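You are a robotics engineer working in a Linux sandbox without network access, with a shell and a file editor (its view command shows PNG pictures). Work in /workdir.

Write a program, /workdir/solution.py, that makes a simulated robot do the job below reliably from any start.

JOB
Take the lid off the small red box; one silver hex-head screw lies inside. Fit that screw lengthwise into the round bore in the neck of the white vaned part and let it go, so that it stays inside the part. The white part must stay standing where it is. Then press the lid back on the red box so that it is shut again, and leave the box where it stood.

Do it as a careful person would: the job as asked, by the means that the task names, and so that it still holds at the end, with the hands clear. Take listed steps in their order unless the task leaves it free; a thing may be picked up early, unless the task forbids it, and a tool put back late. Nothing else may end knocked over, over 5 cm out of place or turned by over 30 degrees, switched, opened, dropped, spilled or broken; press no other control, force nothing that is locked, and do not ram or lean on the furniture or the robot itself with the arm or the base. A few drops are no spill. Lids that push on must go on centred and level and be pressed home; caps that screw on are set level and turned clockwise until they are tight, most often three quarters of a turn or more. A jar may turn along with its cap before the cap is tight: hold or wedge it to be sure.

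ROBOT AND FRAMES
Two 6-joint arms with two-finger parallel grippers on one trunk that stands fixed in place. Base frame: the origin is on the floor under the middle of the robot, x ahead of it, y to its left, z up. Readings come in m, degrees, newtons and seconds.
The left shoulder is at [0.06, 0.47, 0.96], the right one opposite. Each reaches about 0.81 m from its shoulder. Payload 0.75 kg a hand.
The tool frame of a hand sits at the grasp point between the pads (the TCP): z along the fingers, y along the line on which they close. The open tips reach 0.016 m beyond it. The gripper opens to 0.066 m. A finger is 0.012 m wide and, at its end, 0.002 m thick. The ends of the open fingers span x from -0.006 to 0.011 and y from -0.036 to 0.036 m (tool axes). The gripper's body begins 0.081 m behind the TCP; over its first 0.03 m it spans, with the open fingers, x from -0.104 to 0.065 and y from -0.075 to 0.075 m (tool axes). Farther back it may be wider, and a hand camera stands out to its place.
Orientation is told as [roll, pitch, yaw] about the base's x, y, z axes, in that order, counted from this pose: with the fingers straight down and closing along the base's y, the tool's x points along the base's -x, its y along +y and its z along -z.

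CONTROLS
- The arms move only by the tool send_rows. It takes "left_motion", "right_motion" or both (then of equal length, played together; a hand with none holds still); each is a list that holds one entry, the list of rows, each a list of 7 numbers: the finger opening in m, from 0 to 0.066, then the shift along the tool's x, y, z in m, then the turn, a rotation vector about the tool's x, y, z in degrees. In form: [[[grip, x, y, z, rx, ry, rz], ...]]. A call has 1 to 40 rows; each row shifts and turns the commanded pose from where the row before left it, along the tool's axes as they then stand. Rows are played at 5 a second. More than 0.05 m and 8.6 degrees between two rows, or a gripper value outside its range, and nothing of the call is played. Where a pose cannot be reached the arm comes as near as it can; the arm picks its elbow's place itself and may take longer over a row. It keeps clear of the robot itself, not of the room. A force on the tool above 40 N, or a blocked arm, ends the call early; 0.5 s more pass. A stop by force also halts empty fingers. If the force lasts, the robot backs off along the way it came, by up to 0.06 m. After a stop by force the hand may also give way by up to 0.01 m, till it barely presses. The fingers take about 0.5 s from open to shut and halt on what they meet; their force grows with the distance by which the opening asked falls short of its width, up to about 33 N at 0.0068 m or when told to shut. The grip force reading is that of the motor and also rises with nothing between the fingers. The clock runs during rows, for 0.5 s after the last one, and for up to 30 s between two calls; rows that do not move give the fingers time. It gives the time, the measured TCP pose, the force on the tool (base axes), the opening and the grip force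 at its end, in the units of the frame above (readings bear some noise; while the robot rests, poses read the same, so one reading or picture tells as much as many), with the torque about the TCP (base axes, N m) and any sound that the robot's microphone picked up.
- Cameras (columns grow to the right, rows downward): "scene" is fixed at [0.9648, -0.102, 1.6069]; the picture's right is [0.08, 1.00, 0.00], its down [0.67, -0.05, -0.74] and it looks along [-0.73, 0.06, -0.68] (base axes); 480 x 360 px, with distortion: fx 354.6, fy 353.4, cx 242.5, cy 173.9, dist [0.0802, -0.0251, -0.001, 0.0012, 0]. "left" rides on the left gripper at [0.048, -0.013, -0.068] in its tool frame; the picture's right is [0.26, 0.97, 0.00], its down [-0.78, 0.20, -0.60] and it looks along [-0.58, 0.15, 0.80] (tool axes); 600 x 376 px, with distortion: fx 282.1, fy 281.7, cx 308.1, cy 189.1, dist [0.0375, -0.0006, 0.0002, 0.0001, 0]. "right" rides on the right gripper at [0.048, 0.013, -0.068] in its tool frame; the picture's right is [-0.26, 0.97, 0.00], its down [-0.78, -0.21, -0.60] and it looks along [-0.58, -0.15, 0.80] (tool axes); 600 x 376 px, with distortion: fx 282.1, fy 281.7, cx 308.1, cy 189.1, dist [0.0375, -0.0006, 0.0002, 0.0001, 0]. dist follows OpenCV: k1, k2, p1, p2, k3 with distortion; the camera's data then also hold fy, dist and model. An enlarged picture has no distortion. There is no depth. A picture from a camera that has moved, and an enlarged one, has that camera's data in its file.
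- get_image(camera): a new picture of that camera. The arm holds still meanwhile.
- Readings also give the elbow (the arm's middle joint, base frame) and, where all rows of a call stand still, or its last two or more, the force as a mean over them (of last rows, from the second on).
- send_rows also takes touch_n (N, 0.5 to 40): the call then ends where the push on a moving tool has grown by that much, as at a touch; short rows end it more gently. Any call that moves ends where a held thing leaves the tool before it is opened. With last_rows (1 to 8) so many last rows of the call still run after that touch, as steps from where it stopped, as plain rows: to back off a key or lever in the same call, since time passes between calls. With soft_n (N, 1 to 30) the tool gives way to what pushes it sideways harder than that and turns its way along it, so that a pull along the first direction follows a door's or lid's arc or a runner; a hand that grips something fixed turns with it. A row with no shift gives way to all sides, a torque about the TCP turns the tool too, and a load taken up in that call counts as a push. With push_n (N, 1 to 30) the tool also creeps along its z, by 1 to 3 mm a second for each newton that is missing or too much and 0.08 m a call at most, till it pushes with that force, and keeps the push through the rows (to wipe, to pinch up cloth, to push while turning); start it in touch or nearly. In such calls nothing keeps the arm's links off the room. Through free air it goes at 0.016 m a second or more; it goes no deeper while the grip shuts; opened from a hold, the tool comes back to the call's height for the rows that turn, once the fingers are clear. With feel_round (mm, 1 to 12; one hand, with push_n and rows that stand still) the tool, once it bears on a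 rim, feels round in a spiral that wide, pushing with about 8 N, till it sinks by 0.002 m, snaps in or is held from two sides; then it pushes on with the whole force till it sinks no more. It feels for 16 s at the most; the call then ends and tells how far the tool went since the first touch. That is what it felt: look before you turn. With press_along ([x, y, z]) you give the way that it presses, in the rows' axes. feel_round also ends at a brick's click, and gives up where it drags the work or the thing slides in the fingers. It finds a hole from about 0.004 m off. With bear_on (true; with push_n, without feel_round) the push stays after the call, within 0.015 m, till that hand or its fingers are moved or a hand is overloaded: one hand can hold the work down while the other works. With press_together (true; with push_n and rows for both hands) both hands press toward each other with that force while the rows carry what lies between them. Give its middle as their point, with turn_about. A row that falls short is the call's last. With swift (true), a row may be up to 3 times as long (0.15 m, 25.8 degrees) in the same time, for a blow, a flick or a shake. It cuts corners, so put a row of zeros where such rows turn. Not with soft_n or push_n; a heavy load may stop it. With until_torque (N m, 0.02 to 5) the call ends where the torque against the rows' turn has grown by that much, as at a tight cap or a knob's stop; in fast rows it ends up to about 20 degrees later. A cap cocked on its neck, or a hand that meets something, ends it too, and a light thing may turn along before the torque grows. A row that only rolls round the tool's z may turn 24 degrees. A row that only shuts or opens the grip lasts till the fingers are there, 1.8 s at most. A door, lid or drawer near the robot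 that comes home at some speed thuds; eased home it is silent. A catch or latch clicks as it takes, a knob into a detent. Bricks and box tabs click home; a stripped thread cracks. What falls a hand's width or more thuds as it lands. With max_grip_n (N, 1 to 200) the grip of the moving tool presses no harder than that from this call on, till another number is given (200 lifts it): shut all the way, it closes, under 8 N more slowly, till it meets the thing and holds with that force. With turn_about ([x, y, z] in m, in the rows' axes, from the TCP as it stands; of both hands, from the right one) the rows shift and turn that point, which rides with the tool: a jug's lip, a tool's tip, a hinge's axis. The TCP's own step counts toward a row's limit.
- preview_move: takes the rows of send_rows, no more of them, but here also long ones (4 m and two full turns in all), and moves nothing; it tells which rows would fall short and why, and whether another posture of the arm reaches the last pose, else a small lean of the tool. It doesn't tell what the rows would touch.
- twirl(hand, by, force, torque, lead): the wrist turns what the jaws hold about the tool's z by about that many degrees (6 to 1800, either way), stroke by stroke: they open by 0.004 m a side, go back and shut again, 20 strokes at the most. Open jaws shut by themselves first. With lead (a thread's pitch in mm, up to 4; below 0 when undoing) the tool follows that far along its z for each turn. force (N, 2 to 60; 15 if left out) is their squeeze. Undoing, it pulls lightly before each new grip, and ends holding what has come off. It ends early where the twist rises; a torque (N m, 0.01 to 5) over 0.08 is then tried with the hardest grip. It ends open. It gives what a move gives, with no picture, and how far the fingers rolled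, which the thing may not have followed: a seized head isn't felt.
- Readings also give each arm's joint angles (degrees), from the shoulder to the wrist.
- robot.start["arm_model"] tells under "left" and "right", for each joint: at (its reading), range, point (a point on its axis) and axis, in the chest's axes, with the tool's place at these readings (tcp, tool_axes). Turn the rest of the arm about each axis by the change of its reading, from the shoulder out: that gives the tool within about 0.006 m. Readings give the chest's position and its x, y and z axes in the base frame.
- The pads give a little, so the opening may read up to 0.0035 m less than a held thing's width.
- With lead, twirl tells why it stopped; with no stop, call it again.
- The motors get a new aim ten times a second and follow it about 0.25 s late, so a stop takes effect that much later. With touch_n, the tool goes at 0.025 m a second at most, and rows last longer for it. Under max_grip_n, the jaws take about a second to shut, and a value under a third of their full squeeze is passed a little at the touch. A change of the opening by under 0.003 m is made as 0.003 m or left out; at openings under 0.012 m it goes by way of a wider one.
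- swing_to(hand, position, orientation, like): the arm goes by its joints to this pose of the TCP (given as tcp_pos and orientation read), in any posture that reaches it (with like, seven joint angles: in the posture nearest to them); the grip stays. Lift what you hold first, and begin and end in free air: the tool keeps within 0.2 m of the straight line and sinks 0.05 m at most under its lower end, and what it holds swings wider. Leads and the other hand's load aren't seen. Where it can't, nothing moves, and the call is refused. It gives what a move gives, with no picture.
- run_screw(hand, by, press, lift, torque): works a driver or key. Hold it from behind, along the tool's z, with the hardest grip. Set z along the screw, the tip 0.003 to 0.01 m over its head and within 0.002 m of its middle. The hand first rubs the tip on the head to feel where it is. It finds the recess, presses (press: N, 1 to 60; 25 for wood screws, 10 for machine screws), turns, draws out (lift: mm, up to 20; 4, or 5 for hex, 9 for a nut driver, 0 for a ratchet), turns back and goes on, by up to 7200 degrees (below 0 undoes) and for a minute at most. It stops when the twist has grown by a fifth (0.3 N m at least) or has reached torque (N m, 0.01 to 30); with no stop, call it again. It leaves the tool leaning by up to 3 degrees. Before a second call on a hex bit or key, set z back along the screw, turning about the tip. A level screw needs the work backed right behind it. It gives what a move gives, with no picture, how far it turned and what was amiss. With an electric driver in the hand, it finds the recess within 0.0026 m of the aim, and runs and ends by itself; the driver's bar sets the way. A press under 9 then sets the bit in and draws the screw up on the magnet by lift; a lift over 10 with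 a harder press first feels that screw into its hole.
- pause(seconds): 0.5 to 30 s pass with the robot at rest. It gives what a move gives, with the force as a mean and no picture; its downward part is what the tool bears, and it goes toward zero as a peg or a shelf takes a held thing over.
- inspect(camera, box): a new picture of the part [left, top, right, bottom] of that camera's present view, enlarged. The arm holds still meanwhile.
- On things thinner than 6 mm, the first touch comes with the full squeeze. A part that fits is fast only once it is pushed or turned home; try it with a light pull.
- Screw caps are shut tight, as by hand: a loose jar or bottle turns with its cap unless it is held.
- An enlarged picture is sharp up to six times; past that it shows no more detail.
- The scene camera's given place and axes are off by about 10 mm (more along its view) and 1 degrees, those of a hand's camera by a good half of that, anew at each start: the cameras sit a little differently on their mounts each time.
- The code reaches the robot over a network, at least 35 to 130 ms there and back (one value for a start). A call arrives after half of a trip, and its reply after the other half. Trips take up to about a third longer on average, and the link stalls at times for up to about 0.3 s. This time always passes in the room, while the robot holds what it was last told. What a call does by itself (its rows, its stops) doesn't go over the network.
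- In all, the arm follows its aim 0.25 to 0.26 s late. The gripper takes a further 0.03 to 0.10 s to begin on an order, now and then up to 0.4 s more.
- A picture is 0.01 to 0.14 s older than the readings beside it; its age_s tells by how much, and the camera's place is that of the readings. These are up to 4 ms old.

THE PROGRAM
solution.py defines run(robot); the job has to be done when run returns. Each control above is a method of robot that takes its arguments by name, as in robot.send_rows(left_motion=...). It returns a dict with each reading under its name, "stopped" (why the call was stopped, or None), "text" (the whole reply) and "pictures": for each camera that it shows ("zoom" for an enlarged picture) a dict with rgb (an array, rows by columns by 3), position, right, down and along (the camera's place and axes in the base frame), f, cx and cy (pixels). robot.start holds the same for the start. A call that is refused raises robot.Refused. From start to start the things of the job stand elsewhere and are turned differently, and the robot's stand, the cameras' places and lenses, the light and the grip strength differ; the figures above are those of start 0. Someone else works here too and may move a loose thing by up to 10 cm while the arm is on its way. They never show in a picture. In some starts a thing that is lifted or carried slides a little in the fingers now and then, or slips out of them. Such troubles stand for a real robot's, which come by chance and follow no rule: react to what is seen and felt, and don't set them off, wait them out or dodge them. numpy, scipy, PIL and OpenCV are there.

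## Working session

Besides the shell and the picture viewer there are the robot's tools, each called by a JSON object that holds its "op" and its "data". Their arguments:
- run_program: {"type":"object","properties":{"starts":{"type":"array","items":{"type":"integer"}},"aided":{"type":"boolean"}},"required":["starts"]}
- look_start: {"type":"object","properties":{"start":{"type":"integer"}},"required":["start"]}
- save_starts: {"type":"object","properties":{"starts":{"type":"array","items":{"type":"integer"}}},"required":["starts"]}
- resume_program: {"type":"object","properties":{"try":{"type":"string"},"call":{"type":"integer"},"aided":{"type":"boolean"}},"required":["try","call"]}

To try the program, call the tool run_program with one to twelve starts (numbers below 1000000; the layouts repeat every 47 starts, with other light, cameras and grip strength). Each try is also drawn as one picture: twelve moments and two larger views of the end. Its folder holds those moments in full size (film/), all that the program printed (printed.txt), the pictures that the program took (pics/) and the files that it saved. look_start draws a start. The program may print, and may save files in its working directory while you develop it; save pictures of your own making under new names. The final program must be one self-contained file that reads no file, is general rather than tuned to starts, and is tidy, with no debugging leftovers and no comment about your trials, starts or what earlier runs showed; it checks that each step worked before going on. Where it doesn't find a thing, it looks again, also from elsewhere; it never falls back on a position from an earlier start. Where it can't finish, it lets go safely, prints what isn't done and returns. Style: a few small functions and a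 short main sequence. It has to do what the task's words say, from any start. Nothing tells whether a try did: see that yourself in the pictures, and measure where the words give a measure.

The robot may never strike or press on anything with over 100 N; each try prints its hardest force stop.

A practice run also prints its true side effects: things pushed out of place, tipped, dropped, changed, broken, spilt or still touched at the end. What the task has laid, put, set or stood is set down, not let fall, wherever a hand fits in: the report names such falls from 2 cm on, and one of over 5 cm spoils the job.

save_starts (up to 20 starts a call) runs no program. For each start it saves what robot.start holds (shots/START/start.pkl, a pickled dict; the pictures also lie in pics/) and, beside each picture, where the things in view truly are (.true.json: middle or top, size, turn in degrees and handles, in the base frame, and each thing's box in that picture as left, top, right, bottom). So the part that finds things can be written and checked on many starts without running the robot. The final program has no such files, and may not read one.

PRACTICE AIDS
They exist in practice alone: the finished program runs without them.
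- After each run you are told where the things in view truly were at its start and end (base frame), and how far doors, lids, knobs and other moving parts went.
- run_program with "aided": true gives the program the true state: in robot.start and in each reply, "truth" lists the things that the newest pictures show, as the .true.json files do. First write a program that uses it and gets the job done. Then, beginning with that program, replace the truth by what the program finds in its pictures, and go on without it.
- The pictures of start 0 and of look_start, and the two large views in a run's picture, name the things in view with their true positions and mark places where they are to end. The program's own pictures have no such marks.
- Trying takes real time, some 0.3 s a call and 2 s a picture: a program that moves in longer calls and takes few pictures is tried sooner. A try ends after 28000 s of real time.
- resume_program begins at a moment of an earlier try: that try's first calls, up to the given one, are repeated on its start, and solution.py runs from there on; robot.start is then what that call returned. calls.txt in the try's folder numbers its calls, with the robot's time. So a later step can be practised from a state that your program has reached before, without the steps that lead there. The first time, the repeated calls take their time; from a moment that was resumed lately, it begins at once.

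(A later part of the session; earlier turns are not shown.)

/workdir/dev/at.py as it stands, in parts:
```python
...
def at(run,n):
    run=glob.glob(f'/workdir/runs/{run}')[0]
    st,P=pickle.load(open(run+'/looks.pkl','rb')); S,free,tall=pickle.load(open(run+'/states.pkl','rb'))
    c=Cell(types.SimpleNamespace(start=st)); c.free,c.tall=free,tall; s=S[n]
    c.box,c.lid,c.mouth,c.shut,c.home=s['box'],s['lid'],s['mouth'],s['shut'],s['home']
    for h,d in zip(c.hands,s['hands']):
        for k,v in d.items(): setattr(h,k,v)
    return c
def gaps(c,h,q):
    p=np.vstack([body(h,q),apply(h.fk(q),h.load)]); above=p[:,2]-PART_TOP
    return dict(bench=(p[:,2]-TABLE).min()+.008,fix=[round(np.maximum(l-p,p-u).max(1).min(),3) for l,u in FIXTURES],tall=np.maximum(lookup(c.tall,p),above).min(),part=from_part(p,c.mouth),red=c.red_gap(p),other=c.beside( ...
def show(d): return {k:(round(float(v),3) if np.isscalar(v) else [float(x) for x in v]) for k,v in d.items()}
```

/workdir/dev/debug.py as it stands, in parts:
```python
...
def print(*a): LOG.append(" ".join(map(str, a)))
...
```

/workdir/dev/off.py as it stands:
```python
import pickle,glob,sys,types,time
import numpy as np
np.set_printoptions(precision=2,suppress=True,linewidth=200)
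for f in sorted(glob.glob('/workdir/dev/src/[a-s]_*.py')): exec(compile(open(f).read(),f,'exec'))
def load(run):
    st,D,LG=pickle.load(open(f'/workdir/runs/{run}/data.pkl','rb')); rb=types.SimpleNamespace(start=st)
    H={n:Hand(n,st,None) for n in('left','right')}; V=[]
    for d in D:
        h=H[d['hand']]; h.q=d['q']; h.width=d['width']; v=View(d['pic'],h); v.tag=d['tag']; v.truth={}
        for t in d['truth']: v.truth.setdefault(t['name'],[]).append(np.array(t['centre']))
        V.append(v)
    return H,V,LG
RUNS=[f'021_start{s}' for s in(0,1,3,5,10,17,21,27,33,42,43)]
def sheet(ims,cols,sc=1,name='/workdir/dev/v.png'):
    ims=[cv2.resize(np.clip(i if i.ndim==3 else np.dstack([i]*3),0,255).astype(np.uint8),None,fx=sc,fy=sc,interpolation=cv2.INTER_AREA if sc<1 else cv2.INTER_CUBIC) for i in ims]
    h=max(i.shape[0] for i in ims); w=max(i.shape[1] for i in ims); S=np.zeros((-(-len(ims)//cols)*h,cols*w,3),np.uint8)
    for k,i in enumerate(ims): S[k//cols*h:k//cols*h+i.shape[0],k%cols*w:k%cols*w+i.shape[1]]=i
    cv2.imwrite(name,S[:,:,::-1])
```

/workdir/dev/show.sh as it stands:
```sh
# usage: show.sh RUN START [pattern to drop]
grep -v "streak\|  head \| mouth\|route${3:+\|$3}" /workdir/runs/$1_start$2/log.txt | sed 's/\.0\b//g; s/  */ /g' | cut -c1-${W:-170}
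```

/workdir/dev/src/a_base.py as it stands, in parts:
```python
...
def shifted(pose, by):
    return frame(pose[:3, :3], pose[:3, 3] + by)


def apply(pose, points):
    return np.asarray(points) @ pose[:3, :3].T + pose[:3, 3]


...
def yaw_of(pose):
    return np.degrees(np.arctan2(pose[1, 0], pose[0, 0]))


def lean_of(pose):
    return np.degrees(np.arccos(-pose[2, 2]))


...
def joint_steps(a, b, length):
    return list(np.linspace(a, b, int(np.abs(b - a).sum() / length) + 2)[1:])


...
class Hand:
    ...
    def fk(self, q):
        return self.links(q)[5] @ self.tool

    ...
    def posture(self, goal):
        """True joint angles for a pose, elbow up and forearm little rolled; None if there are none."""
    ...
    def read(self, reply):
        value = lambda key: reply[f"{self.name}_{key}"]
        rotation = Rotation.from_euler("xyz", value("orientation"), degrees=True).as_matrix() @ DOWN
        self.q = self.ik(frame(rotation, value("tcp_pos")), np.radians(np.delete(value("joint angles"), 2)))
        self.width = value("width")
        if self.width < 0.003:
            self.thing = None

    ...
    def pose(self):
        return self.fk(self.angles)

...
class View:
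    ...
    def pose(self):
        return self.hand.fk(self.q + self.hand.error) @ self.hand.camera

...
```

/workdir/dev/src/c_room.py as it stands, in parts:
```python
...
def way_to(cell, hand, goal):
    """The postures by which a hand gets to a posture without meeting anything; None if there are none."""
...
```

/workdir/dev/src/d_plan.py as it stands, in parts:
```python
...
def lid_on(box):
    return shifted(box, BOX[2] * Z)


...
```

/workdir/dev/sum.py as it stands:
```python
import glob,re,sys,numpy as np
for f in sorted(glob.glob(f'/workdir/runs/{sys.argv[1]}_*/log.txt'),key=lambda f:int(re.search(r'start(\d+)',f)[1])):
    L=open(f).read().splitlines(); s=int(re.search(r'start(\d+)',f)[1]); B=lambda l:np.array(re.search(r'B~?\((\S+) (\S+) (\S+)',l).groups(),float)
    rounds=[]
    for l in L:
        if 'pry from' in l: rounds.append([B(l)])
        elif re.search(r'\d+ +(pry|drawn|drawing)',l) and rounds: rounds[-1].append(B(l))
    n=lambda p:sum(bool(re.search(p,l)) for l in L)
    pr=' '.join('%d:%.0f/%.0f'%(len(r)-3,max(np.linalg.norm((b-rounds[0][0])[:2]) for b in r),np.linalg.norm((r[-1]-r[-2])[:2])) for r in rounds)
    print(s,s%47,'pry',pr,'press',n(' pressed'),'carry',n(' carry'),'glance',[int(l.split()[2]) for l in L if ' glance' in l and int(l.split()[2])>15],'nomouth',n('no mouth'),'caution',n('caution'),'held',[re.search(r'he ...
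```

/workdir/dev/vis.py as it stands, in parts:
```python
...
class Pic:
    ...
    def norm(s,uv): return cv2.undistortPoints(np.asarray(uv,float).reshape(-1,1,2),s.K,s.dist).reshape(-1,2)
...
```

```bash
cd /workdir && python3 dev/sum.py 135; W=200 bash dev/show.sh 135 198 | sed -n '/done fit_screw/,$p' | head -90; W=200 bash dev/show.sh 135 198 | grep -n "laid\|gripped lid"
```

```text
188 0 pry 3:10/0 press 1 carry 0 glance [] nomouth 0 caution 0 held ['[,1.5,0.1,-0.,]'] trouble 0
189 1 pry 7:22/2 press 1 carry 2 glance [] nomouth 0 caution 0 held ['[-1.,,0.1,-1.1]'] trouble 0
190 2 pry 3:12/0 press 1 carry 1 glance [] nomouth 0 caution 0 held ['[,1.,,0.1,-0.1]'] trouble 0
191 3 pry 3:9/0 press 1 carry 2 glance [100] nomouth 0 caution 0 held ['[-1.4,-0.,-0.3]'] trouble 1
192 4 pry 10:22/5 press 1 carry 2 glance [] nomouth 0 caution 0 held ['[,1.4,0.,-4.6]'] trouble 0
193 5 pry 2:12/2 press 1 carry 1 glance [] nomouth 0 caution 0 held ['[,1.7,0.1,-0.2]'] trouble 0
194 6 pry 4:15/0 press 1 carry 2 glance [17] nomouth 0 caution 0 held ['[,0.9,0.1,-0.1]'] trouble 1
195 7 pry 3:7/0 press 1 carry 2 glance [] nomouth 0 caution 0 held ['[,1.5,0.,-0.4]'] trouble 0
196 8 pry 5:15/0 press 1 carry 1 glance [] nomouth 0 caution 0 held ['[,0.3,0.2,-1.,]'] trouble 0
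197 9 pry 6:21/0 press 1 carry 2 glance [] nomouth 0 caution 0 held ['[-1.2,0.,-7.4]'] trouble 0
198 10 pry 2:11/1 press 0 carry 0 glance [] nomouth 0 caution 0 held [] trouble 7
199 11 pry 6:14/0 press 1 carry 2 glance [] nomouth 0 caution 0 held ['[,2.4,-0.1,0.1]'] trouble 0
174 done fit_screw B(374 6 802 y-92 t0) L(330 161 790 y-87 t0) S(452 149 834 y-156 t94) W(457 150 860 y33 t0)
176 shutting left 0
191 located box left [-4.5 1.7] -2.2 [-0. 0. 0.1 -0.4 0.1 0. ] ('off', array([4.9, 6.5]))
204 located lid left [-1.1 -2.2] 0.9 [-0. -0.2 0. -0.6 0.4 -0. ] ('off', array([3.5, 5.4]))
209 gripped lid 0.0488 B(374 6 802 y-92 t0) L(331 159 790 y-87 t0) S~(452 149 834 y-156 t94) W(457 150 860 y33 t0)
 TEXT 211 heard: thud, thud
 TEXT 211 stopped in row 40 (left hand): the held thing left the tool; the commanded pose is now the measured one
put_lid_on: stopped in row 40 (left hand): the held thing left the tool; the commanded pose is now the measured one
211 B(374 6 802 y-92 t0) L~(331 158 805 y-87 t0) S~(452 149 834 y-156 t94) W(457 150 860 y33 t0)
215 done clear_hands B(374 6 802 y-92 t0) L~(331 158 805 y-87 t0) S~(452 149 834 y-156 t94) W(457 150 860 y33 t0)
274 rim [-0.8 1.4] -0 [-1.7 3.4 10.6] [ 0. -0. -0.] 127 0.47 ('true', array([-49.4, 150. ]), 5, 0)
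274 rim [-0.8 1.4] -0 [-1.7 3.4 10.6] [ 0. -0. -0.] 127 0.47 ('true', array([-49.4, 150. ]), 5, 0)
274 rim [-0.8 1.4] -0 [-1.7 3.4 10.6] [ 0. -0. -0.] 127 0.47 ('true', array([-49.4, 150. ]), 5, 0)
274 rim [-0.8 1.4] -0 [-1.7 3.4 10.6] [ 0. -0. -0.] 127 0.47 ('true', array([-49.4, 150. ]), 5, 0)
274 rim [-0.8 1.4] -0 [-1.7 3.4 10.6] [ 0. -0. -0.] 127 0.46 ('true', array([-49.4, 150. ]), 5, 0)
281 gripped lid 0 B(374 6 802 y-92 t0) L~(331 158 805 y-87 t0) S~(452 149 834 y-156 t94) W(457 150 860 y33 t0)
put_lid_on: the fingers missed the lid
281 B(374 6 802 y-92 t0) L~(331 158 805 y-87 t0) S~(452 149 834 y-156 t94) W(457 150 860 y33 t0)
288 done clear_hands B(374 6 802 y-92 t0) L~(331 158 805 y-87 t0) S~(452 149 834 y-156 t94) W(457 150 860 y33 t0)
put_lid_on: the left hand has no clear way
339 B(374 6 802 y-92 t0) L~(331 158 805 y-87 t0) S(452 149 834 y-156 t94) W(457 150 860 y33 t0)
343 done clear_hands B(374 6 802 y-92 t0) L~(331 158 805 y-87 t0) S(452 149 834 y-156 t94) W(457 150 860 y33 t0)
402 rim [-0.4 1.8] -0.1 [ 0.7 0.7 10.7] [ 0.1 -0.1 -0.1] 128 0.37 ('true', array([-49.4, 150. ]), 5, 0)
402 rim [-0.4 1.8] -0.1 [ 0.7 0.7 10.7] [ 0.1 -0.1 -0.1] 128 0.37 ('true', array([-49.4, 150. ]), 5, 0)
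402 rim [-0.4 1.8] -0.1 [ 0.7 0.7 10.7] [ 0.1 -0.1 -0.1] 128 0.37 ('true', array([-49.4, 150. ]), 5, 0)
402 rim [-0.4 1.8] -0.1 [ 0.7 0.7 10.7] [ 0.1 -0.1 -0.1] 128 0.37 ('true', array([-49.4, 150. ]), 5, 0)
402 rim [-0.4 1.8] -0.1 [ 0.7 0.7 10.7] [ 0.1 -0.1 -0.1] 128 0.37 ('true', array([-49.4, 150. ]), 5, 0)
409 gripped lid 0 B(374 6 802 y-92 t0) L~(331 158 805 y-87 t0) S~(452 149 834 y-156 t94) W(457 150 860 y33 t0)
put_lid_on: the fingers missed the lid
409 B(374 6 802 y-92 t0) L~(331 158 805 y-87 t0) S~(452 149 834 y-156 t94) W(457 150 860 y33 t0)
416 done clear_hands B(374 6 802 y-92 t0) L~(331 158 805 y-87 t0) S~(452 149 834 y-156 t94) W(457 150 860 y33 t0)
477 rim [-0.5 1.2] -0.1 [-0.2 -0.9 10.7] [-0. -0.2 0. ] 135 0.34 ('true', array([-49.2, 150.1]), 5, 0)
477 rim [-0.5 1.2] -0.1 [-0.2 -0.9 10.7] [-0. -0.2 0. ] 135 0.34 ('true', array([-49.2, 150.1]), 5, 0)
477 rim [-10.9 2.1] -0.1 [-5.4 0. 10.6] [0. 0.1 0.1] 135 0.58 ('true', array([-49.2, 150.1]), 5, 0)
477 rim [-0.5 1.2] -0.1 [-0.2 -0.8 10.7] [-0. -0.2 0. ] 135 0.34 ('true', array([-49.2, 150.1]), 5, 0)
477 rim [-0.5 1.2] -0.1 [-0.2 -0.9 10.7] [-0. -0.2 0. ] 135 0.34 ('true', array([-49.2, 150.1]), 5, 0)
484 gripped lid 0 B(374 6 802 y-92 t0) L~(331 158 805 y-87 t0) S~(452 149 834 y-156 t94) W(457 150 860 y33 t0)
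put_lid_on: the fingers missed the lid
484 B(374 6 802 y-92 t0) L~(331 158 805 y-87 t0) S~(452 149 834 y-156 t94) W(457 150 860 y33 t0)
501 done clear_hands B(374 6 802 y-92 t0) L~(331 158 805 y-87 t0) S~(452 149 834 y-156 t94) W(457 150 860 y33 t0)
put_lid_on: the left hand has no clear way
552 B(374 6 802 y-92 t0) L~(331 158 805 y-87 t0) S(452 149 834 y-156 t94) W(457 150 860 y33 t0)
556 done clear_hands B(374 6 802 y-92 t0) L~(331 158 805 y-87 t0) S(452 149 834 y-156 t94) W(457 150 860 y33 t0)
617 rim [-0.4 0.8] -0.7 [ 0.1 -0.8 10.4] [ 0. -0.1 -0.6] 123 0.44 ('true', array([-49.2, 150.1]), 5, 0)
617 rim [-0.4 0.8] -0.7 [ 0.1 -0.8 10.4] [ 0. -0.1 -0.6] 123 0.44 ('true', array([-49.2, 150.1]), 5, 0)
617 rim [-0.4 0.8] -0.7 [ 0.1 -0.9 10.4] [ 0. -0.1 -0.6] 123 0.44 ('true', array([-49.2, 150.1]), 5, 0)
617 rim [-0.4 0.8] -0.7 [ 0.1 -0.8 10.4] [-0. -0.1 -0.6] 123 0.44 ('true', array([-49.2, 150.1]), 5, 0)
617 rim [-0.5 0.9] -0.7 [ 0.1 -0.8 10.4] [ 0. -0.1 -0.5] 123 0.45 ('true', array([-49.2, 150.1]), 5, 0)
624 gripped lid 0 B(374 6 802 y-92 t0) L~(331 158 805 y-87 t0) S~(452 149 834 y-156 t94) W(457 150 860 y33 t0)
put_lid_on: the fingers missed the lid
624 B(374 6 802 y-92 t0) L~(331 158 805 y-87 t0) S~(452 149 834 y-156 t94) W(457 150 860 y33 t0)
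631 done clear_hands B(374 6 802 y-92 t0) L~(331 158 805 y-87 t0) S~(452 149 834 y-156 t94) W(457 150 860 y33 t0)
Not done: put_lid_on
633 done clear_hands B(374 6 802 y-92 t0) L~(331 158 805 y-87 t0) S~(452 149 834 y-156 t94) W(457 150 860 y33 t0)
cpu 35 sim 1304.2 calls 633
5: 67 gripped lid 0.0488 B(373 -2 803 y-90 t0) L(373 -2 835 y-90 t0) W(457 150 860 y33 t0)
15: 93 laid lid [-40. 160.] B(379 7 802 y-91 t0) L(329 161 790 y-88 t0) S(379 22 793 y-90 t0) W(457 150 860 y33 t0)
32:209 gripped lid 0.0488 B(374 6 802 y-92 t0) L(331 159 790 y-87 t0) S~(452 149 834 y-156 t94) W(457 150 860 y33 t0)
43:281 gripped lid 0 B(374 6 802 y-92 t0) L~(331 158 805 y-87 t0) S~(452 149 834 y-156 t94) W(457 150 860 y33 t0)
55:409 gripped lid 0 B(374 6 802 y-92 t0) L~(331 158 805 y-87 t0) S~(452 149 834 y-156 t94) W(457 150 860 y33 t0)
64:484 gripped lid 0 B(374 6 802 y-92 t0) L~(331 158 805 y-87 t0) S~(452 149 834 y-156 t94) W(457 150 860 y33 t0)
76:624 gripped lid 0 B(374 6 802 y-92 t0) L~(331 158 805 y-87 t0) S~(452 149 834 y-156 t94) W(457 150 860 y33 t0)
```

View /workdir/runs/135_start198/film.png

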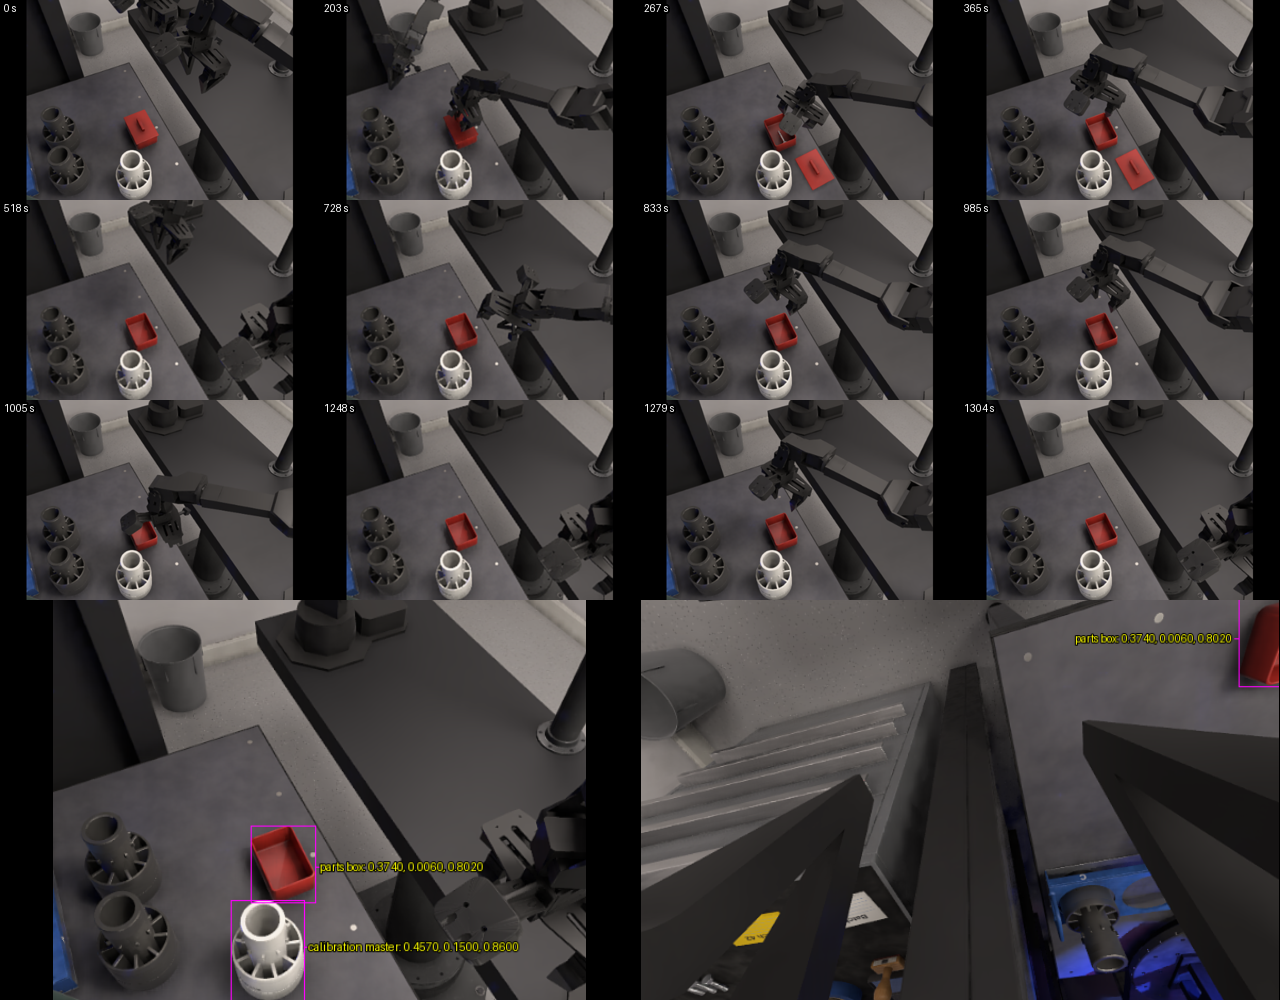

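```bash
cd /workdir && cat dev/at.py; grep -n "route" runs/135_start198/log.txt | head -20; sed -n 205,216p runs/135_start198/calls.txt; grep -h " rim " runs/1[23]*/log.txt | grep -v "49\.[24], 150" | grep -v "149\.\|150\." | sed 's/  */ /g' | cut -c1-150 | tail -60
```

```text
def note(*a): pass
exec(open('/workdir/dev/off.py').read())
def at(run,n):
    run=glob.glob(f'/workdir/runs/{run}')[0]
    st,P=pickle.load(open(run+'/looks.pkl','rb')); S,free,tall=pickle.load(open(run+'/states.pkl','rb'))
    c=Cell(types.SimpleNamespace(start=st)); c.free,c.tall=free,tall; s=S[n]
    c.box,c.lid,c.mouth,c.shut,c.home=s['box'],s['lid'],s['mouth'],s['shut'],s['home']
    for h,d in zip(c.hands,s['hands']):
        for k,v in d.items(): setattr(h,k,v)
    return c
def gaps(c,h,q):
    p=np.vstack([body(h,q),apply(h.fk(q),h.load)]); above=p[:,2]-PART_TOP
    return dict(bench=(p[:,2]-TABLE).min()+.008,fix=[round(np.maximum(l-p,p-u).max(1).min(),3) for l,u in FIXTURES],tall=np.maximum(lookup(c.tall,p),above).min(),part=from_part(p,c.mouth),red=c.red_gap(p),other=c.beside(h)(p))
def show(d): return {k:(round(float(v),3) if np.isscalar(v) else [float(x) for x in v]) for k,v in d.items()}
9: 67     route right 3
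19: 83     route right 2
40:174     route right 2
47:210     route left 3
62:285     route left 2
77:413     route left 2
88:488     route left 2
103:628     route left 2
205 388.9 s send_rows
206 389.7 s send_rows
207 391.0 s send_rows
208 391.8 s send_rows
209 393.2 s send_rows
210 394.4 s send_rows
211 403.6 s send_rows
212 404.4 s swing_to
213 409.6 s send_rows
214 410.7 s send_rows
215 411.5 s swing_to
216 417.0 s send_rows
258 rim [0.8 5. ] -0.4 [ 7.7 -2.1 0.4] [-0. -0.1 -1.1] 116 [0.2 0.5 0.7] ('true', array([0.9, 4. ]), 0.0, 0)
189 rim [ 3.4 -1.5] -0.6 [ 0. -1.5 1.3] [ 0.1 -0.1 -0.1] 105 [0.2 0.5 0.8] ('true', array([ 3.6, -1.7]), -1.0, 0)
220 rim [4.5 0.3] 1.2 [ 2.5 -1.9 1.2] [ 0.2 0. -0.3] 139 [0.2 0.4 0.7] ('true', array([4. , 0.1]), 1.0, 0)
170 rim [ 0.8 -0.4] 1.0 [-4.2 -5. -0.5] [-1.4 0.8 -0.7] 139 [0.1 0.3 0.4] ('true', array([-1., 0.]), 0.0, 0)
210 rim [3.5 5.2] 0.6 [ 5.8 -3.7 0.5] [ 0. 1. -0.1] 119 [0.2 0.6 0.9] ('true', array([4.1, 4.9]), 1.0, 0)
270 rim [ 3.3 -4.2] 0.6 [ 2.6 -2.5 0.4] [-1.1 0.5 -0.4] 132 [0.2 0.3 0.4] ('true', array([ 2.1, -2.9]), 180.0, 0)
242 rim [ 4.5 -1.4] 1.3 [-2.7 -0.8 -0.7] [1. 0.1 0.7] 90 [0.1 0.4 0.5] ('true', array([3.9, 1.3]), 0.0, 0)
260 rim [1.5 2.1] -1.9 [-3.4 1.9 -0.4] [ 0.2 0.9 -1.9] 113 [0.1 0.3 0.5] ('true', array([2.2, 3.9]), -1.0, 0)
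272 rim [ 5.2 -2. ] 0.6 [-1.7 1.4 0.6] [0.1 0.2 1.3] 144 [0.1 0.2 0.4] ('true', array([3.1, 0.7]), 1.0, 0)
286 rim [-0.3 1.4] 1.2 [-4.9 3.4 0.1] [-0.2 -0.9 2.4] 109 [0.2 0.5 0.7] ('true', array([-1.8, 4.8]), 0.0, 0)
167 rim [ 2.4 -6.7] 4.2 [ 0.8 -13.3 -0.9] [-7.4 -0. 1.1] 132 0.57 ('true', array([0.6, 7.3]), -4.0, 0)
167 rim [ 2.3 -6.8] 0.9 [ 0.3 -10.7 -0.7] [-2.1 -0.1 0.9] 132 1.31 ('true', array([0.6, 7.3]), -4.0, 0)
167 rim [-8.3 -2.3] 2.3 [-2.6 -7. -5.1] [ 0.1 -5.9 1.3] 132 0.33 ('true', array([0.6, 7.3]), -4.0, 0)
167 rim [0.9 7.9] -4.2 [-2.6 1.5 0.8] [-0.1 0.1 -3. ] 132 0.15 ('true', array([0.6, 7.3]), -4.0, 0)
167 rim [ 2.7 -7.9] -0.1 [ -0. -10.3 0.6] [-0.2 -0.2 1. ] 132 1.56 ('true', array([0.6, 7.3]), -4.0, 0)
289 rim [15.7 3.5] -0.2 [19.5 -5. -3.6] [-1.6 3.2 -1.1] 144 0.22 ('true', array([-22.1, 6.6]), 1.0, 0)
289 rim [15.7 3.5] -0.2 [19.5 -5. -3.6] [-1.5 3.2 -1.1] 144 0.22 ('true', array([-22.1, 6.6]), 1.0, 0)
289 rim [-23.7 7.2] 1.4 [-3.1 -0.6 1.4] [-0. 0.1 0.1] 144 0.15 ('true', array([-22.1, 6.6]), 1.0, 0)
289 rim [15.7 3.5] -0.2 [19.5 -5. -3.6] [-1.6 3.2 -1. ] 144 0.22 ('true', array([-22.1, 6.6]), 1.0, 0)
289 rim [15.7 3.5] -0.2 [19.5 -5. -3.6] [-1.6 3.2 -1. ] 144 0.22 ('true', array([-22.1, 6.6]), 1.0, 0)
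190 rim [-1.2 7.4] -0.8 [-4.3 5.7 2.5] [-0. -0.4 -0.2] 125 0.19 ('true', array([-0.7, 6.7]), -1.0, 0)
190 rim [-8. -0.1] 0.6 [-5.4 -0.6 -2.7] [ 0. -0.1 0.6] 125 0.54 ('true', array([-0.7, 6.7]), -1.0, 0)
190 rim [-8. -0.1] 0.6 [-5.4 -0.6 -2.7] [ 0. -0.1 0.6] 125 0.54 ('true', array([-0.7, 6.7]), -1.0, 0)
190 rim [-1.2 7.4] -0.8 [-4.3 5.7 2.5] [-0. -0.4 -0.2] 125 0.19 ('true', array([-0.7, 6.7]), -1.0, 0)
190 rim [-3.6 -3.7] -0.1 [-2.7 -3.8 -1.6] [ 0.1 -3.3 0.6] 125 0.28 ('true', array([-0.7, 6.7]), -1.0, 0)
337 rim [3.6 4.3] 0.1 [13.1 -1.2 -2.6] [-0. 0.2 -0.1] 123 0.32 ('true', array([-20. , 6.4]), 0.0, 0)
337 rim [3.6 4.3] 0.1 [13.1 -1.2 -2.5] [-0. 0.2 -0.1] 123 0.32 ('true', array([-20. , 6.4]), 0.0, 0)
337 rim [-21.3 7.6] -0.1 [-0.9 0.7 1.9] [-0. 0.1 -0.3] 123 0.15 ('true', array([-20. , 6.4]), 0.0, 0)
337 rim [3.6 4.3] 0.1 [13.1 -1.2 -2.5] [-0. 0.2 -0.1] 123 0.32 ('true', array([-20. , 6.4]), 0.0, 0)
337 rim [3.6 4.3] 0.1 [13.1 -1.2 -2.5] [-0. 0.2 -0.1] 123 0.32 ('true', array([-20. , 6.4]), 0.0, 0)
167 rim [-5.7 -0. ] 0.2 [-3.7 0.6 -3. ] [ 0. -3.7 0.3] 126 1.03 ('true', array([-2. , 8.4]), -2.0, 0)
167 rim [-3.2 -0.3] -0.1 [-4.7 1.2 0.4] [-0.1 -0.5 -0. ] 126 2.45 ('true', array([-2. , 8.4]), -2.0, 0)
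167 rim [-5.5 0.1] -0.0 [-3.5 -1.2 -3.1] [-0.1 -3.7 0.1] 126 2.22 ('true', array([-2. , 8.4]), -2.0, 0)
167 rim [-3. 9.2] -1.0 [-5.3 5.4 1.3] [ 0.1 0.1 -0.8] 126 0.21 ('true', array([-2. , 8.4]), -2.0, 0)
167 rim [-3. -9.5] -0.2 [-4.9 -7.9 0.8] [-0.1 -0.2 -0.1] 126 0.5 ('true', array([-2. , 8.4]), -2.0, 0)
341 rim [8.6 1.1] 0.3 [12.6 -3.8 -2.1] [ 0.1 -0. 0.4] 130 0.25 ('true', array([-16.1, 5.5]), 0.0, 0)
341 rim [8.6 1.1] 0.3 [12.6 -3.8 -2.1] [ 0.1 -0. 0.4] 130 0.25 ('true', array([-16.1, 5.5]), 0.0, 0)
341 rim [-17. 6.] -0.4 [-3.9 -0.9 2.4] [-0. 0.1 -0.1] 130 0.14 ('true', array([-16.1, 5.5]), 0.0, 0)
341 rim [8.6 1.1] 0.3 [12.6 -3.8 -2.1] [ 0.1 -0. 0.4] 130 0.25 ('true', array([-16.1, 5.5]), 0.0, 0)
341 rim [8.6 1.1] 0.3 [12.6 -3.8 -2.1] [ 0.1 -0. 0.4] 130 0.25 ('true', array([-16.1, 5.5]), 0.0, 0)
232 rim [-3. -0.8] -0.8 [-4.2 -1.2 0.7] [ 0.1 0.2 -0.7] 115 0.26 ('true', array([-3.6, 0.4]), -1.0, 0)
242 rim [-2.9 2.6] -0.3 [-2.7 0.6 -2.1] [-0. 0.1 -0.4] 109 0.26 ('true', array([-2.4, 3.3]), 0.0, 0)
214 rim [ 7.1 -2.5] -0.7 [ 0. -3.7 -0.5] [-0.3 0.1 1. ] 146 0.31 ('true', array([ 5. , -1.1]), 0.0, 0)
224 rim [-2.8 1.2] 0.9 [-5.3 -0.8 0.1] [-0.3 -0.1 2.1] 131 0.21 ('true', array([-3.7, 1.6]), 1.0, 0)
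```

```bash
cd /workdir && cat dev/off.py; cat > dev/t_path.py <<'E'
exec(open('/workdir/dev/at.py').read())
np.set_printoptions(precision=3,suppress=True,linewidth=200)
c=at('135_start198',211); h=c.hands[0]
print('start',h.pose[:3,3],np.degrees(h.angles),'box',c.box[:3,3],yaw_of(c.box))
goal = lid_on(c.box) @ inv(h.hold); ray = apply(goal, h.camera[:3, 3]) - lid_on(c.box)[:3, 3]
g=shifted(goal, 0.045 * ray / norm(ray)); print('goal',g[:3,3],np.degrees(h.posture(g)))
c2=at('135_start198',212); print('stop',c2.hands[0].pose[:3,3],np.degrees(c2.hands[0].angles),show(gaps(c,h,c2.hands[0].angles)))
for k in range(4):
    way=way_to(c,h,h.posture(g)); print(len(way))
    for q in way: print('  ',h.fk(q)[:3,3],np.degrees(q).round(),round(lean_of(h.fk(q))))
for q in joint_steps(h.angles,h.posture(g),0.12): print(h.fk(q)[:3,3],show(gaps(c,h,q)))
E
python3 dev/t_path.py
```

```text
import pickle,glob,sys,types,time
import numpy as np
np.set_printoptions(precision=2,suppress=True,linewidth=200)
for f in sorted(glob.glob('/workdir/dev/src/[a-s]_*.py')): exec(compile(open(f).read(),f,'exec'))
def load(run):
    st,D,LG=pickle.load(open(f'/workdir/runs/{run}/data.pkl','rb')); rb=types.SimpleNamespace(start=st)
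    H={n:Hand(n,st,None) for n in('left','right')}; V=[]
    for d in D:
        h=H[d['hand']]; h.q=d['q']; h.width=d['width']; v=View(d['pic'],h); v.tag=d['tag']; v.truth={}
        for t in d['truth']: v.truth.setdefault(t['name'],[]).append(np.array(t['centre']))
        V.append(v)
    return H,V,LG
RUNS=[f'021_start{s}' for s in(0,1,3,5,10,17,21,27,33,42,43)]
def sheet(ims,cols,sc=1,name='/workdir/dev/v.png'):
    ims=[cv2.resize(np.clip(i if i.ndim==3 else np.dstack([i]*3),0,255).astype(np.uint8),None,fx=sc,fy=sc,interpolation=cv2.INTER_AREA if sc<1 else cv2.INTER_CUBIC) for i in ims]
    h=max(i.shape[0] for i in ims); w=max(i.shape[1] for i in ims); S=np.zeros((-(-len(ims)//cols)*h,cols*w,3),np.uint8)
    for k,i in enumerate(ims): S[k//cols*h:k//cols*h+i.shape[0],k%cols*w:k%cols*w+i.shape[1]]=i
    cv2.imwrite(name,S[:,:,::-1])
start [0.331 0.164 0.815] [  48.348   24.327  105.98     0.336   49.141 -130.356] box [0.379 0.012 0.78 ] -2.4466783823372618
goal [0.362 0.008 0.887] [56.839 45.297 52.804  0.047 81.924 54.347]
stop [0.357 0.035 0.954] [55.599 32.69  62.51   0.131 80.242 18.514] {'bench': 0.156, 'fix': [0.097, 0.118, 0.358, 0.101], 'tall': 0.128, 'part': 0.067, 'red': 0.104, 'other': inf}
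2
   [0.269 0.103 1.054] [ 63.   2.  91.  -6.  72. -91.] 17
   [0.362 0.008 0.887] [57. 45. 53.  0. 82. 54.] 0
2
   [0.265 0.17  0.922] [ 55.  10. 104.   2.  71. -84.] 6
   [0.362 0.008 0.887] [57. 45. 53.  0. 82. 54.] 0
3
   [0.325 0.157 0.847] [  50.   21.  104.    0.   54. -129.] 1
   [0.355 0.111 0.919] [  50.   16.   97.    2.   53. -113.] 14
   [0.362 0.008 0.887] [57. 45. 53.  0. 82. 54.] 0
2
   [0.295 0.204 0.901] [ 50.  12. 106.  -3.  70. -94.] 9
   [0.362 0.008 0.887] [57. 45. 53.  0. 82. 54.] 0
[0.333 0.16  0.816] {'bench': 0.022, 'fix': [0.142, 0.17, 0.484, 0.079], 'tall': 0.183, 'part': 0.028, 'red': 0.034, 'other': inf}
[0.335 0.156 0.818] {'bench': 0.024, 'fix': [0.138, 0.166, 0.479, 0.081], 'tall': 0.179, 'part': 0.025, 'red': 0.031, 'other': inf}
[0.337 0.151 0.819] {'bench': 0.025, 'fix': [0.134, 0.163, 0.475, 0.082], 'tall': 0.18, 'part': 0.022, 'red': 0.025, 'other': inf}
[0.338 0.147 0.821] {'bench': 0.027, 'fix': [0.131, 0.161, 0.47, 0.084], 'tall': 0.176, 'part': 0.02, 'red': 0.019, 'other': inf}
[0.34  0.143 0.822] {'bench': 0.028, 'fix': [0.127, 0.159, 0.467, 0.085], 'tall': 0.175, 'part': 0.017, 'red': 0.015, 'other': inf}
[0.342 0.139 0.824] {'bench': 0.03, 'fix': [0.125, 0.157, 0.463, 0.085], 'tall': 0.17, 'part': 0.015, 'red': 0.011, 'other': inf}
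[0.343 0.135 0.825] {'bench': 0.031, 'fix': [0.122, 0.155, 0.46, 0.084], 'tall': 0.165, 'part': 0.014, 'red': 0.004, 'other': inf}
[0.345 0.131 0.827] {'bench': 0.033, 'fix': [0.12, 0.155, 0.453, 0.083], 'tall': 0.165, 'part': 0.013, 'red': -0.002, 'other': inf}
[0.346 0.127 0.828] {'bench': 0.034, 'fix': [0.118, 0.154, 0.444, 0.083], 'tall': 0.16, 'part': 0.012, 'red': -0.009, 'other': inf}
[0.348 0.123 0.83 ] {'bench': 0.036, 'fix': [0.116, 0.154, 0.435, 0.083], 'tall': 0.161, 'part': 0.011, 'red': -0.013, 'other': inf}
[0.349 0.119 0.832] {'bench': 0.037, 'fix': [0.115, 0.153, 0.427, 0.081], 'tall': 0.156, 'part': 0.009, 'red': -0.014, 'other': inf}
[0.35  0.115 0.833] {'bench': 0.039, 'fix': [0.113, 0.15, 0.419, 0.08], 'tall': 0.151, 'part': 0.007, 'red': -0.013, 'other': inf}
[0.352 0.111 0.835] {'bench': 0.041, 'fix': [0.112, 0.146, 0.412, 0.079], 'tall': 0.146, 'part': 0.006, 'red': -0.011, 'other': inf}
[0.353 0.107 0.836] {'bench': 0.042, 'fix': [0.112, 0.143, 0.405, 0.081], 'tall': 0.146, 'part': 0.004, 'red': -0.01, 'other': inf}
[0.354 0.103 0.838] {'bench': 0.044, 'fix': [0.112, 0.141, 0.399, 0.083], 'tall': 0.141, 'part': 0.003, 'red': -0.008, 'other': inf}
[0.355 0.099 0.84 ] {'bench': 0.046, 'fix': [0.112, 0.139, 0.394, 0.084], 'tall': 0.141, 'part': 0.002, 'red': -0.007, 'other': inf}
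[0.356 0.095 0.841] {'bench': 0.047, 'fix': [0.112, 0.137, 0.389, 0.086], 'tall': 0.137, 'part': 0.002, 'red': -0.005, 'other': inf}
[0.357 0.091 0.843] {'bench': 0.049, 'fix': [0.112, 0.136, 0.384, 0.088], 'tall': 0.137, 'part': 0.001, 'red': -0.003, 'other': inf}
[0.358 0.088 0.845] {'bench': 0.051, 'fix': [0.113, 0.135, 0.38, 0.089], 'tall': 0.136, 'part': 0.002, 'red': -0.002, 'other': inf}
[0.359 0.084 0.846] {'bench': 0.052, 'fix': [0.114, 0.134, 0.377, 0.091], 'tall': 0.135, 'part': 0.002, 'red': -0.0, 'other': inf}
[0.359 0.08  0.848] {'bench': 0.054, 'fix': [0.115, 0.134, 0.374, 0.093], 'tall': 0.135, 'part': 0.003, 'red': 0.001, 'other': inf}
[0.36  0.077 0.849] {'bench': 0.056, 'fix': [0.117, 0.135, 0.372, 0.094], 'tall': 0.135, 'part': 0.004, 'red': 0.003, 'other': inf}
[0.361 0.073 0.851] {'bench': 0.057, 'fix': [0.114, 0.133, 0.367, 0.096], 'tall': 0.135, 'part': 0.006, 'red': 0.005, 'other': inf}
[0.361 0.069 0.853] {'bench': 0.059, 'fix': [0.111, 0.132, 0.363, 0.098], 'tall': 0.13, 'part': 0.008, 'red': 0.006, 'other': inf}
[0.362 0.066 0.854] {'bench': 0.061, 'fix': [0.108, 0.131, 0.359, 0.098], 'tall': 0.13, 'part': 0.01, 'red': 0.008, 'other': inf}
[0.362 0.062 0.856] {'bench': 0.062, 'fix': [0.106, 0.13, 0.355, 0.096], 'tall': 0.13, 'part': 0.013, 'red': 0.01, 'other': inf}
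[0.363 0.059 0.858] {'bench': 0.064, 'fix': [0.103, 0.13, 0.352, 0.095], 'tall': 0.13, 'part': 0.017, 'red': 0.011, 'other': inf}
[0.363 0.056 0.86 ] {'bench': 0.066, 'fix': [0.101, 0.13, 0.35, 0.094], 'tall': 0.13, 'part': 0.02, 'red': 0.013, 'other': inf}
[0.364 0.052 0.861] {'bench': 0.067, 'fix': [0.1, 0.131, 0.348, 0.094], 'tall': 0.13, 'part': 0.024, 'red': 0.015, 'other': inf}
[0.364 0.049 0.863] {'bench': 0.069, 'fix': [0.098, 0.13, 0.347, 0.093], 'tall': 0.13, 'part': 0.029, 'red': 0.016, 'other': inf}
[0.364 0.046 0.865] {'bench': 0.071, 'fix': [0.097, 0.125, 0.346, 0.093], 'tall': 0.126, 'part': 0.033, 'red': 0.018, 'other': inf}
[0.364 0.043 0.866] {'bench': 0.073, 'fix': [0.096, 0.12, 0.346, 0.093], 'tall': 0.123, 'part': 0.036, 'red': 0.02, 'other': inf}
[0.364 0.039 0.868] {'bench': 0.074, 'fix': [0.096, 0.115, 0.346, 0.094], 'tall': 0.119, 'part': 0.04, 'red': 0.021, 'other': inf}
[0.364 0.036 0.87 ] {'bench': 0.076, 'fix': [0.095, 0.111, 0.347, 0.095], 'tall': 0.116, 'part': 0.043, 'red': 0.023, 'other': inf}
[0.364 0.033 0.871] {'bench': 0.078, 'fix': [0.095, 0.108, 0.349, 0.096], 'tall': 0.119, 'part': 0.046, 'red': 0.025, 'other': inf}
[0.364 0.03  0.873] {'bench': 0.079, 'fix': [0.096, 0.105, 0.35, 0.097], 'tall': 0.114, 'part': 0.048, 'red': 0.027, 'other': inf}
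[0.364 0.027 0.875] {'bench': 0.081, 'fix': [0.096, 0.103, 0.353, 0.099], 'tall': 0.115, 'part': 0.05, 'red': 0.028, 'other': inf}
[0.364 0.024 0.876] {'bench': 0.083, 'fix': [0.097, 0.101, 0.348, 0.101], 'tall': 0.109, 'part': 0.051, 'red': 0.03, 'other': inf}
[0.364 0.021 0.878] {'bench': 0.085, 'fix': [0.099, 0.1, 0.345, 0.103], 'tall': 0.108, 'part': 0.052, 'red': 0.032, 'other': inf}
[0.364 0.019 0.88 ] {'bench': 0.086, 'fix': [0.1, 0.099, 0.341, 0.105], 'tall': 0.106, 'part': 0.052, 'red': 0.033, 'other': inf}
[0.363 0.016 0.882] {'bench': 0.088, 'fix': [0.102, 0.099, 0.338, 0.108], 'tall': 0.104, 'part': 0.053, 'red': 0.035, 'other': inf}
[0.363 0.013 0.883] {'bench': 0.09, 'fix': [0.104, 0.099, 0.336, 0.111], 'tall': 0.103, 'part': 0.055, 'red': 0.037, 'other': inf}
[0.362 0.01  0.885] {'bench': 0.091, 'fix': [0.106, 0.1, 0.334, 0.114], 'tall': 0.102, 'part': 0.057, 'red': 0.038, 'other': inf}
[0.362 0.008 0.887] {'bench': 0.093, 'fix': [0.109, 0.102, 0.332, 0.117], 'tall': 0.101, 'part': 0.059, 'red': 0.04, 'other': inf}
```

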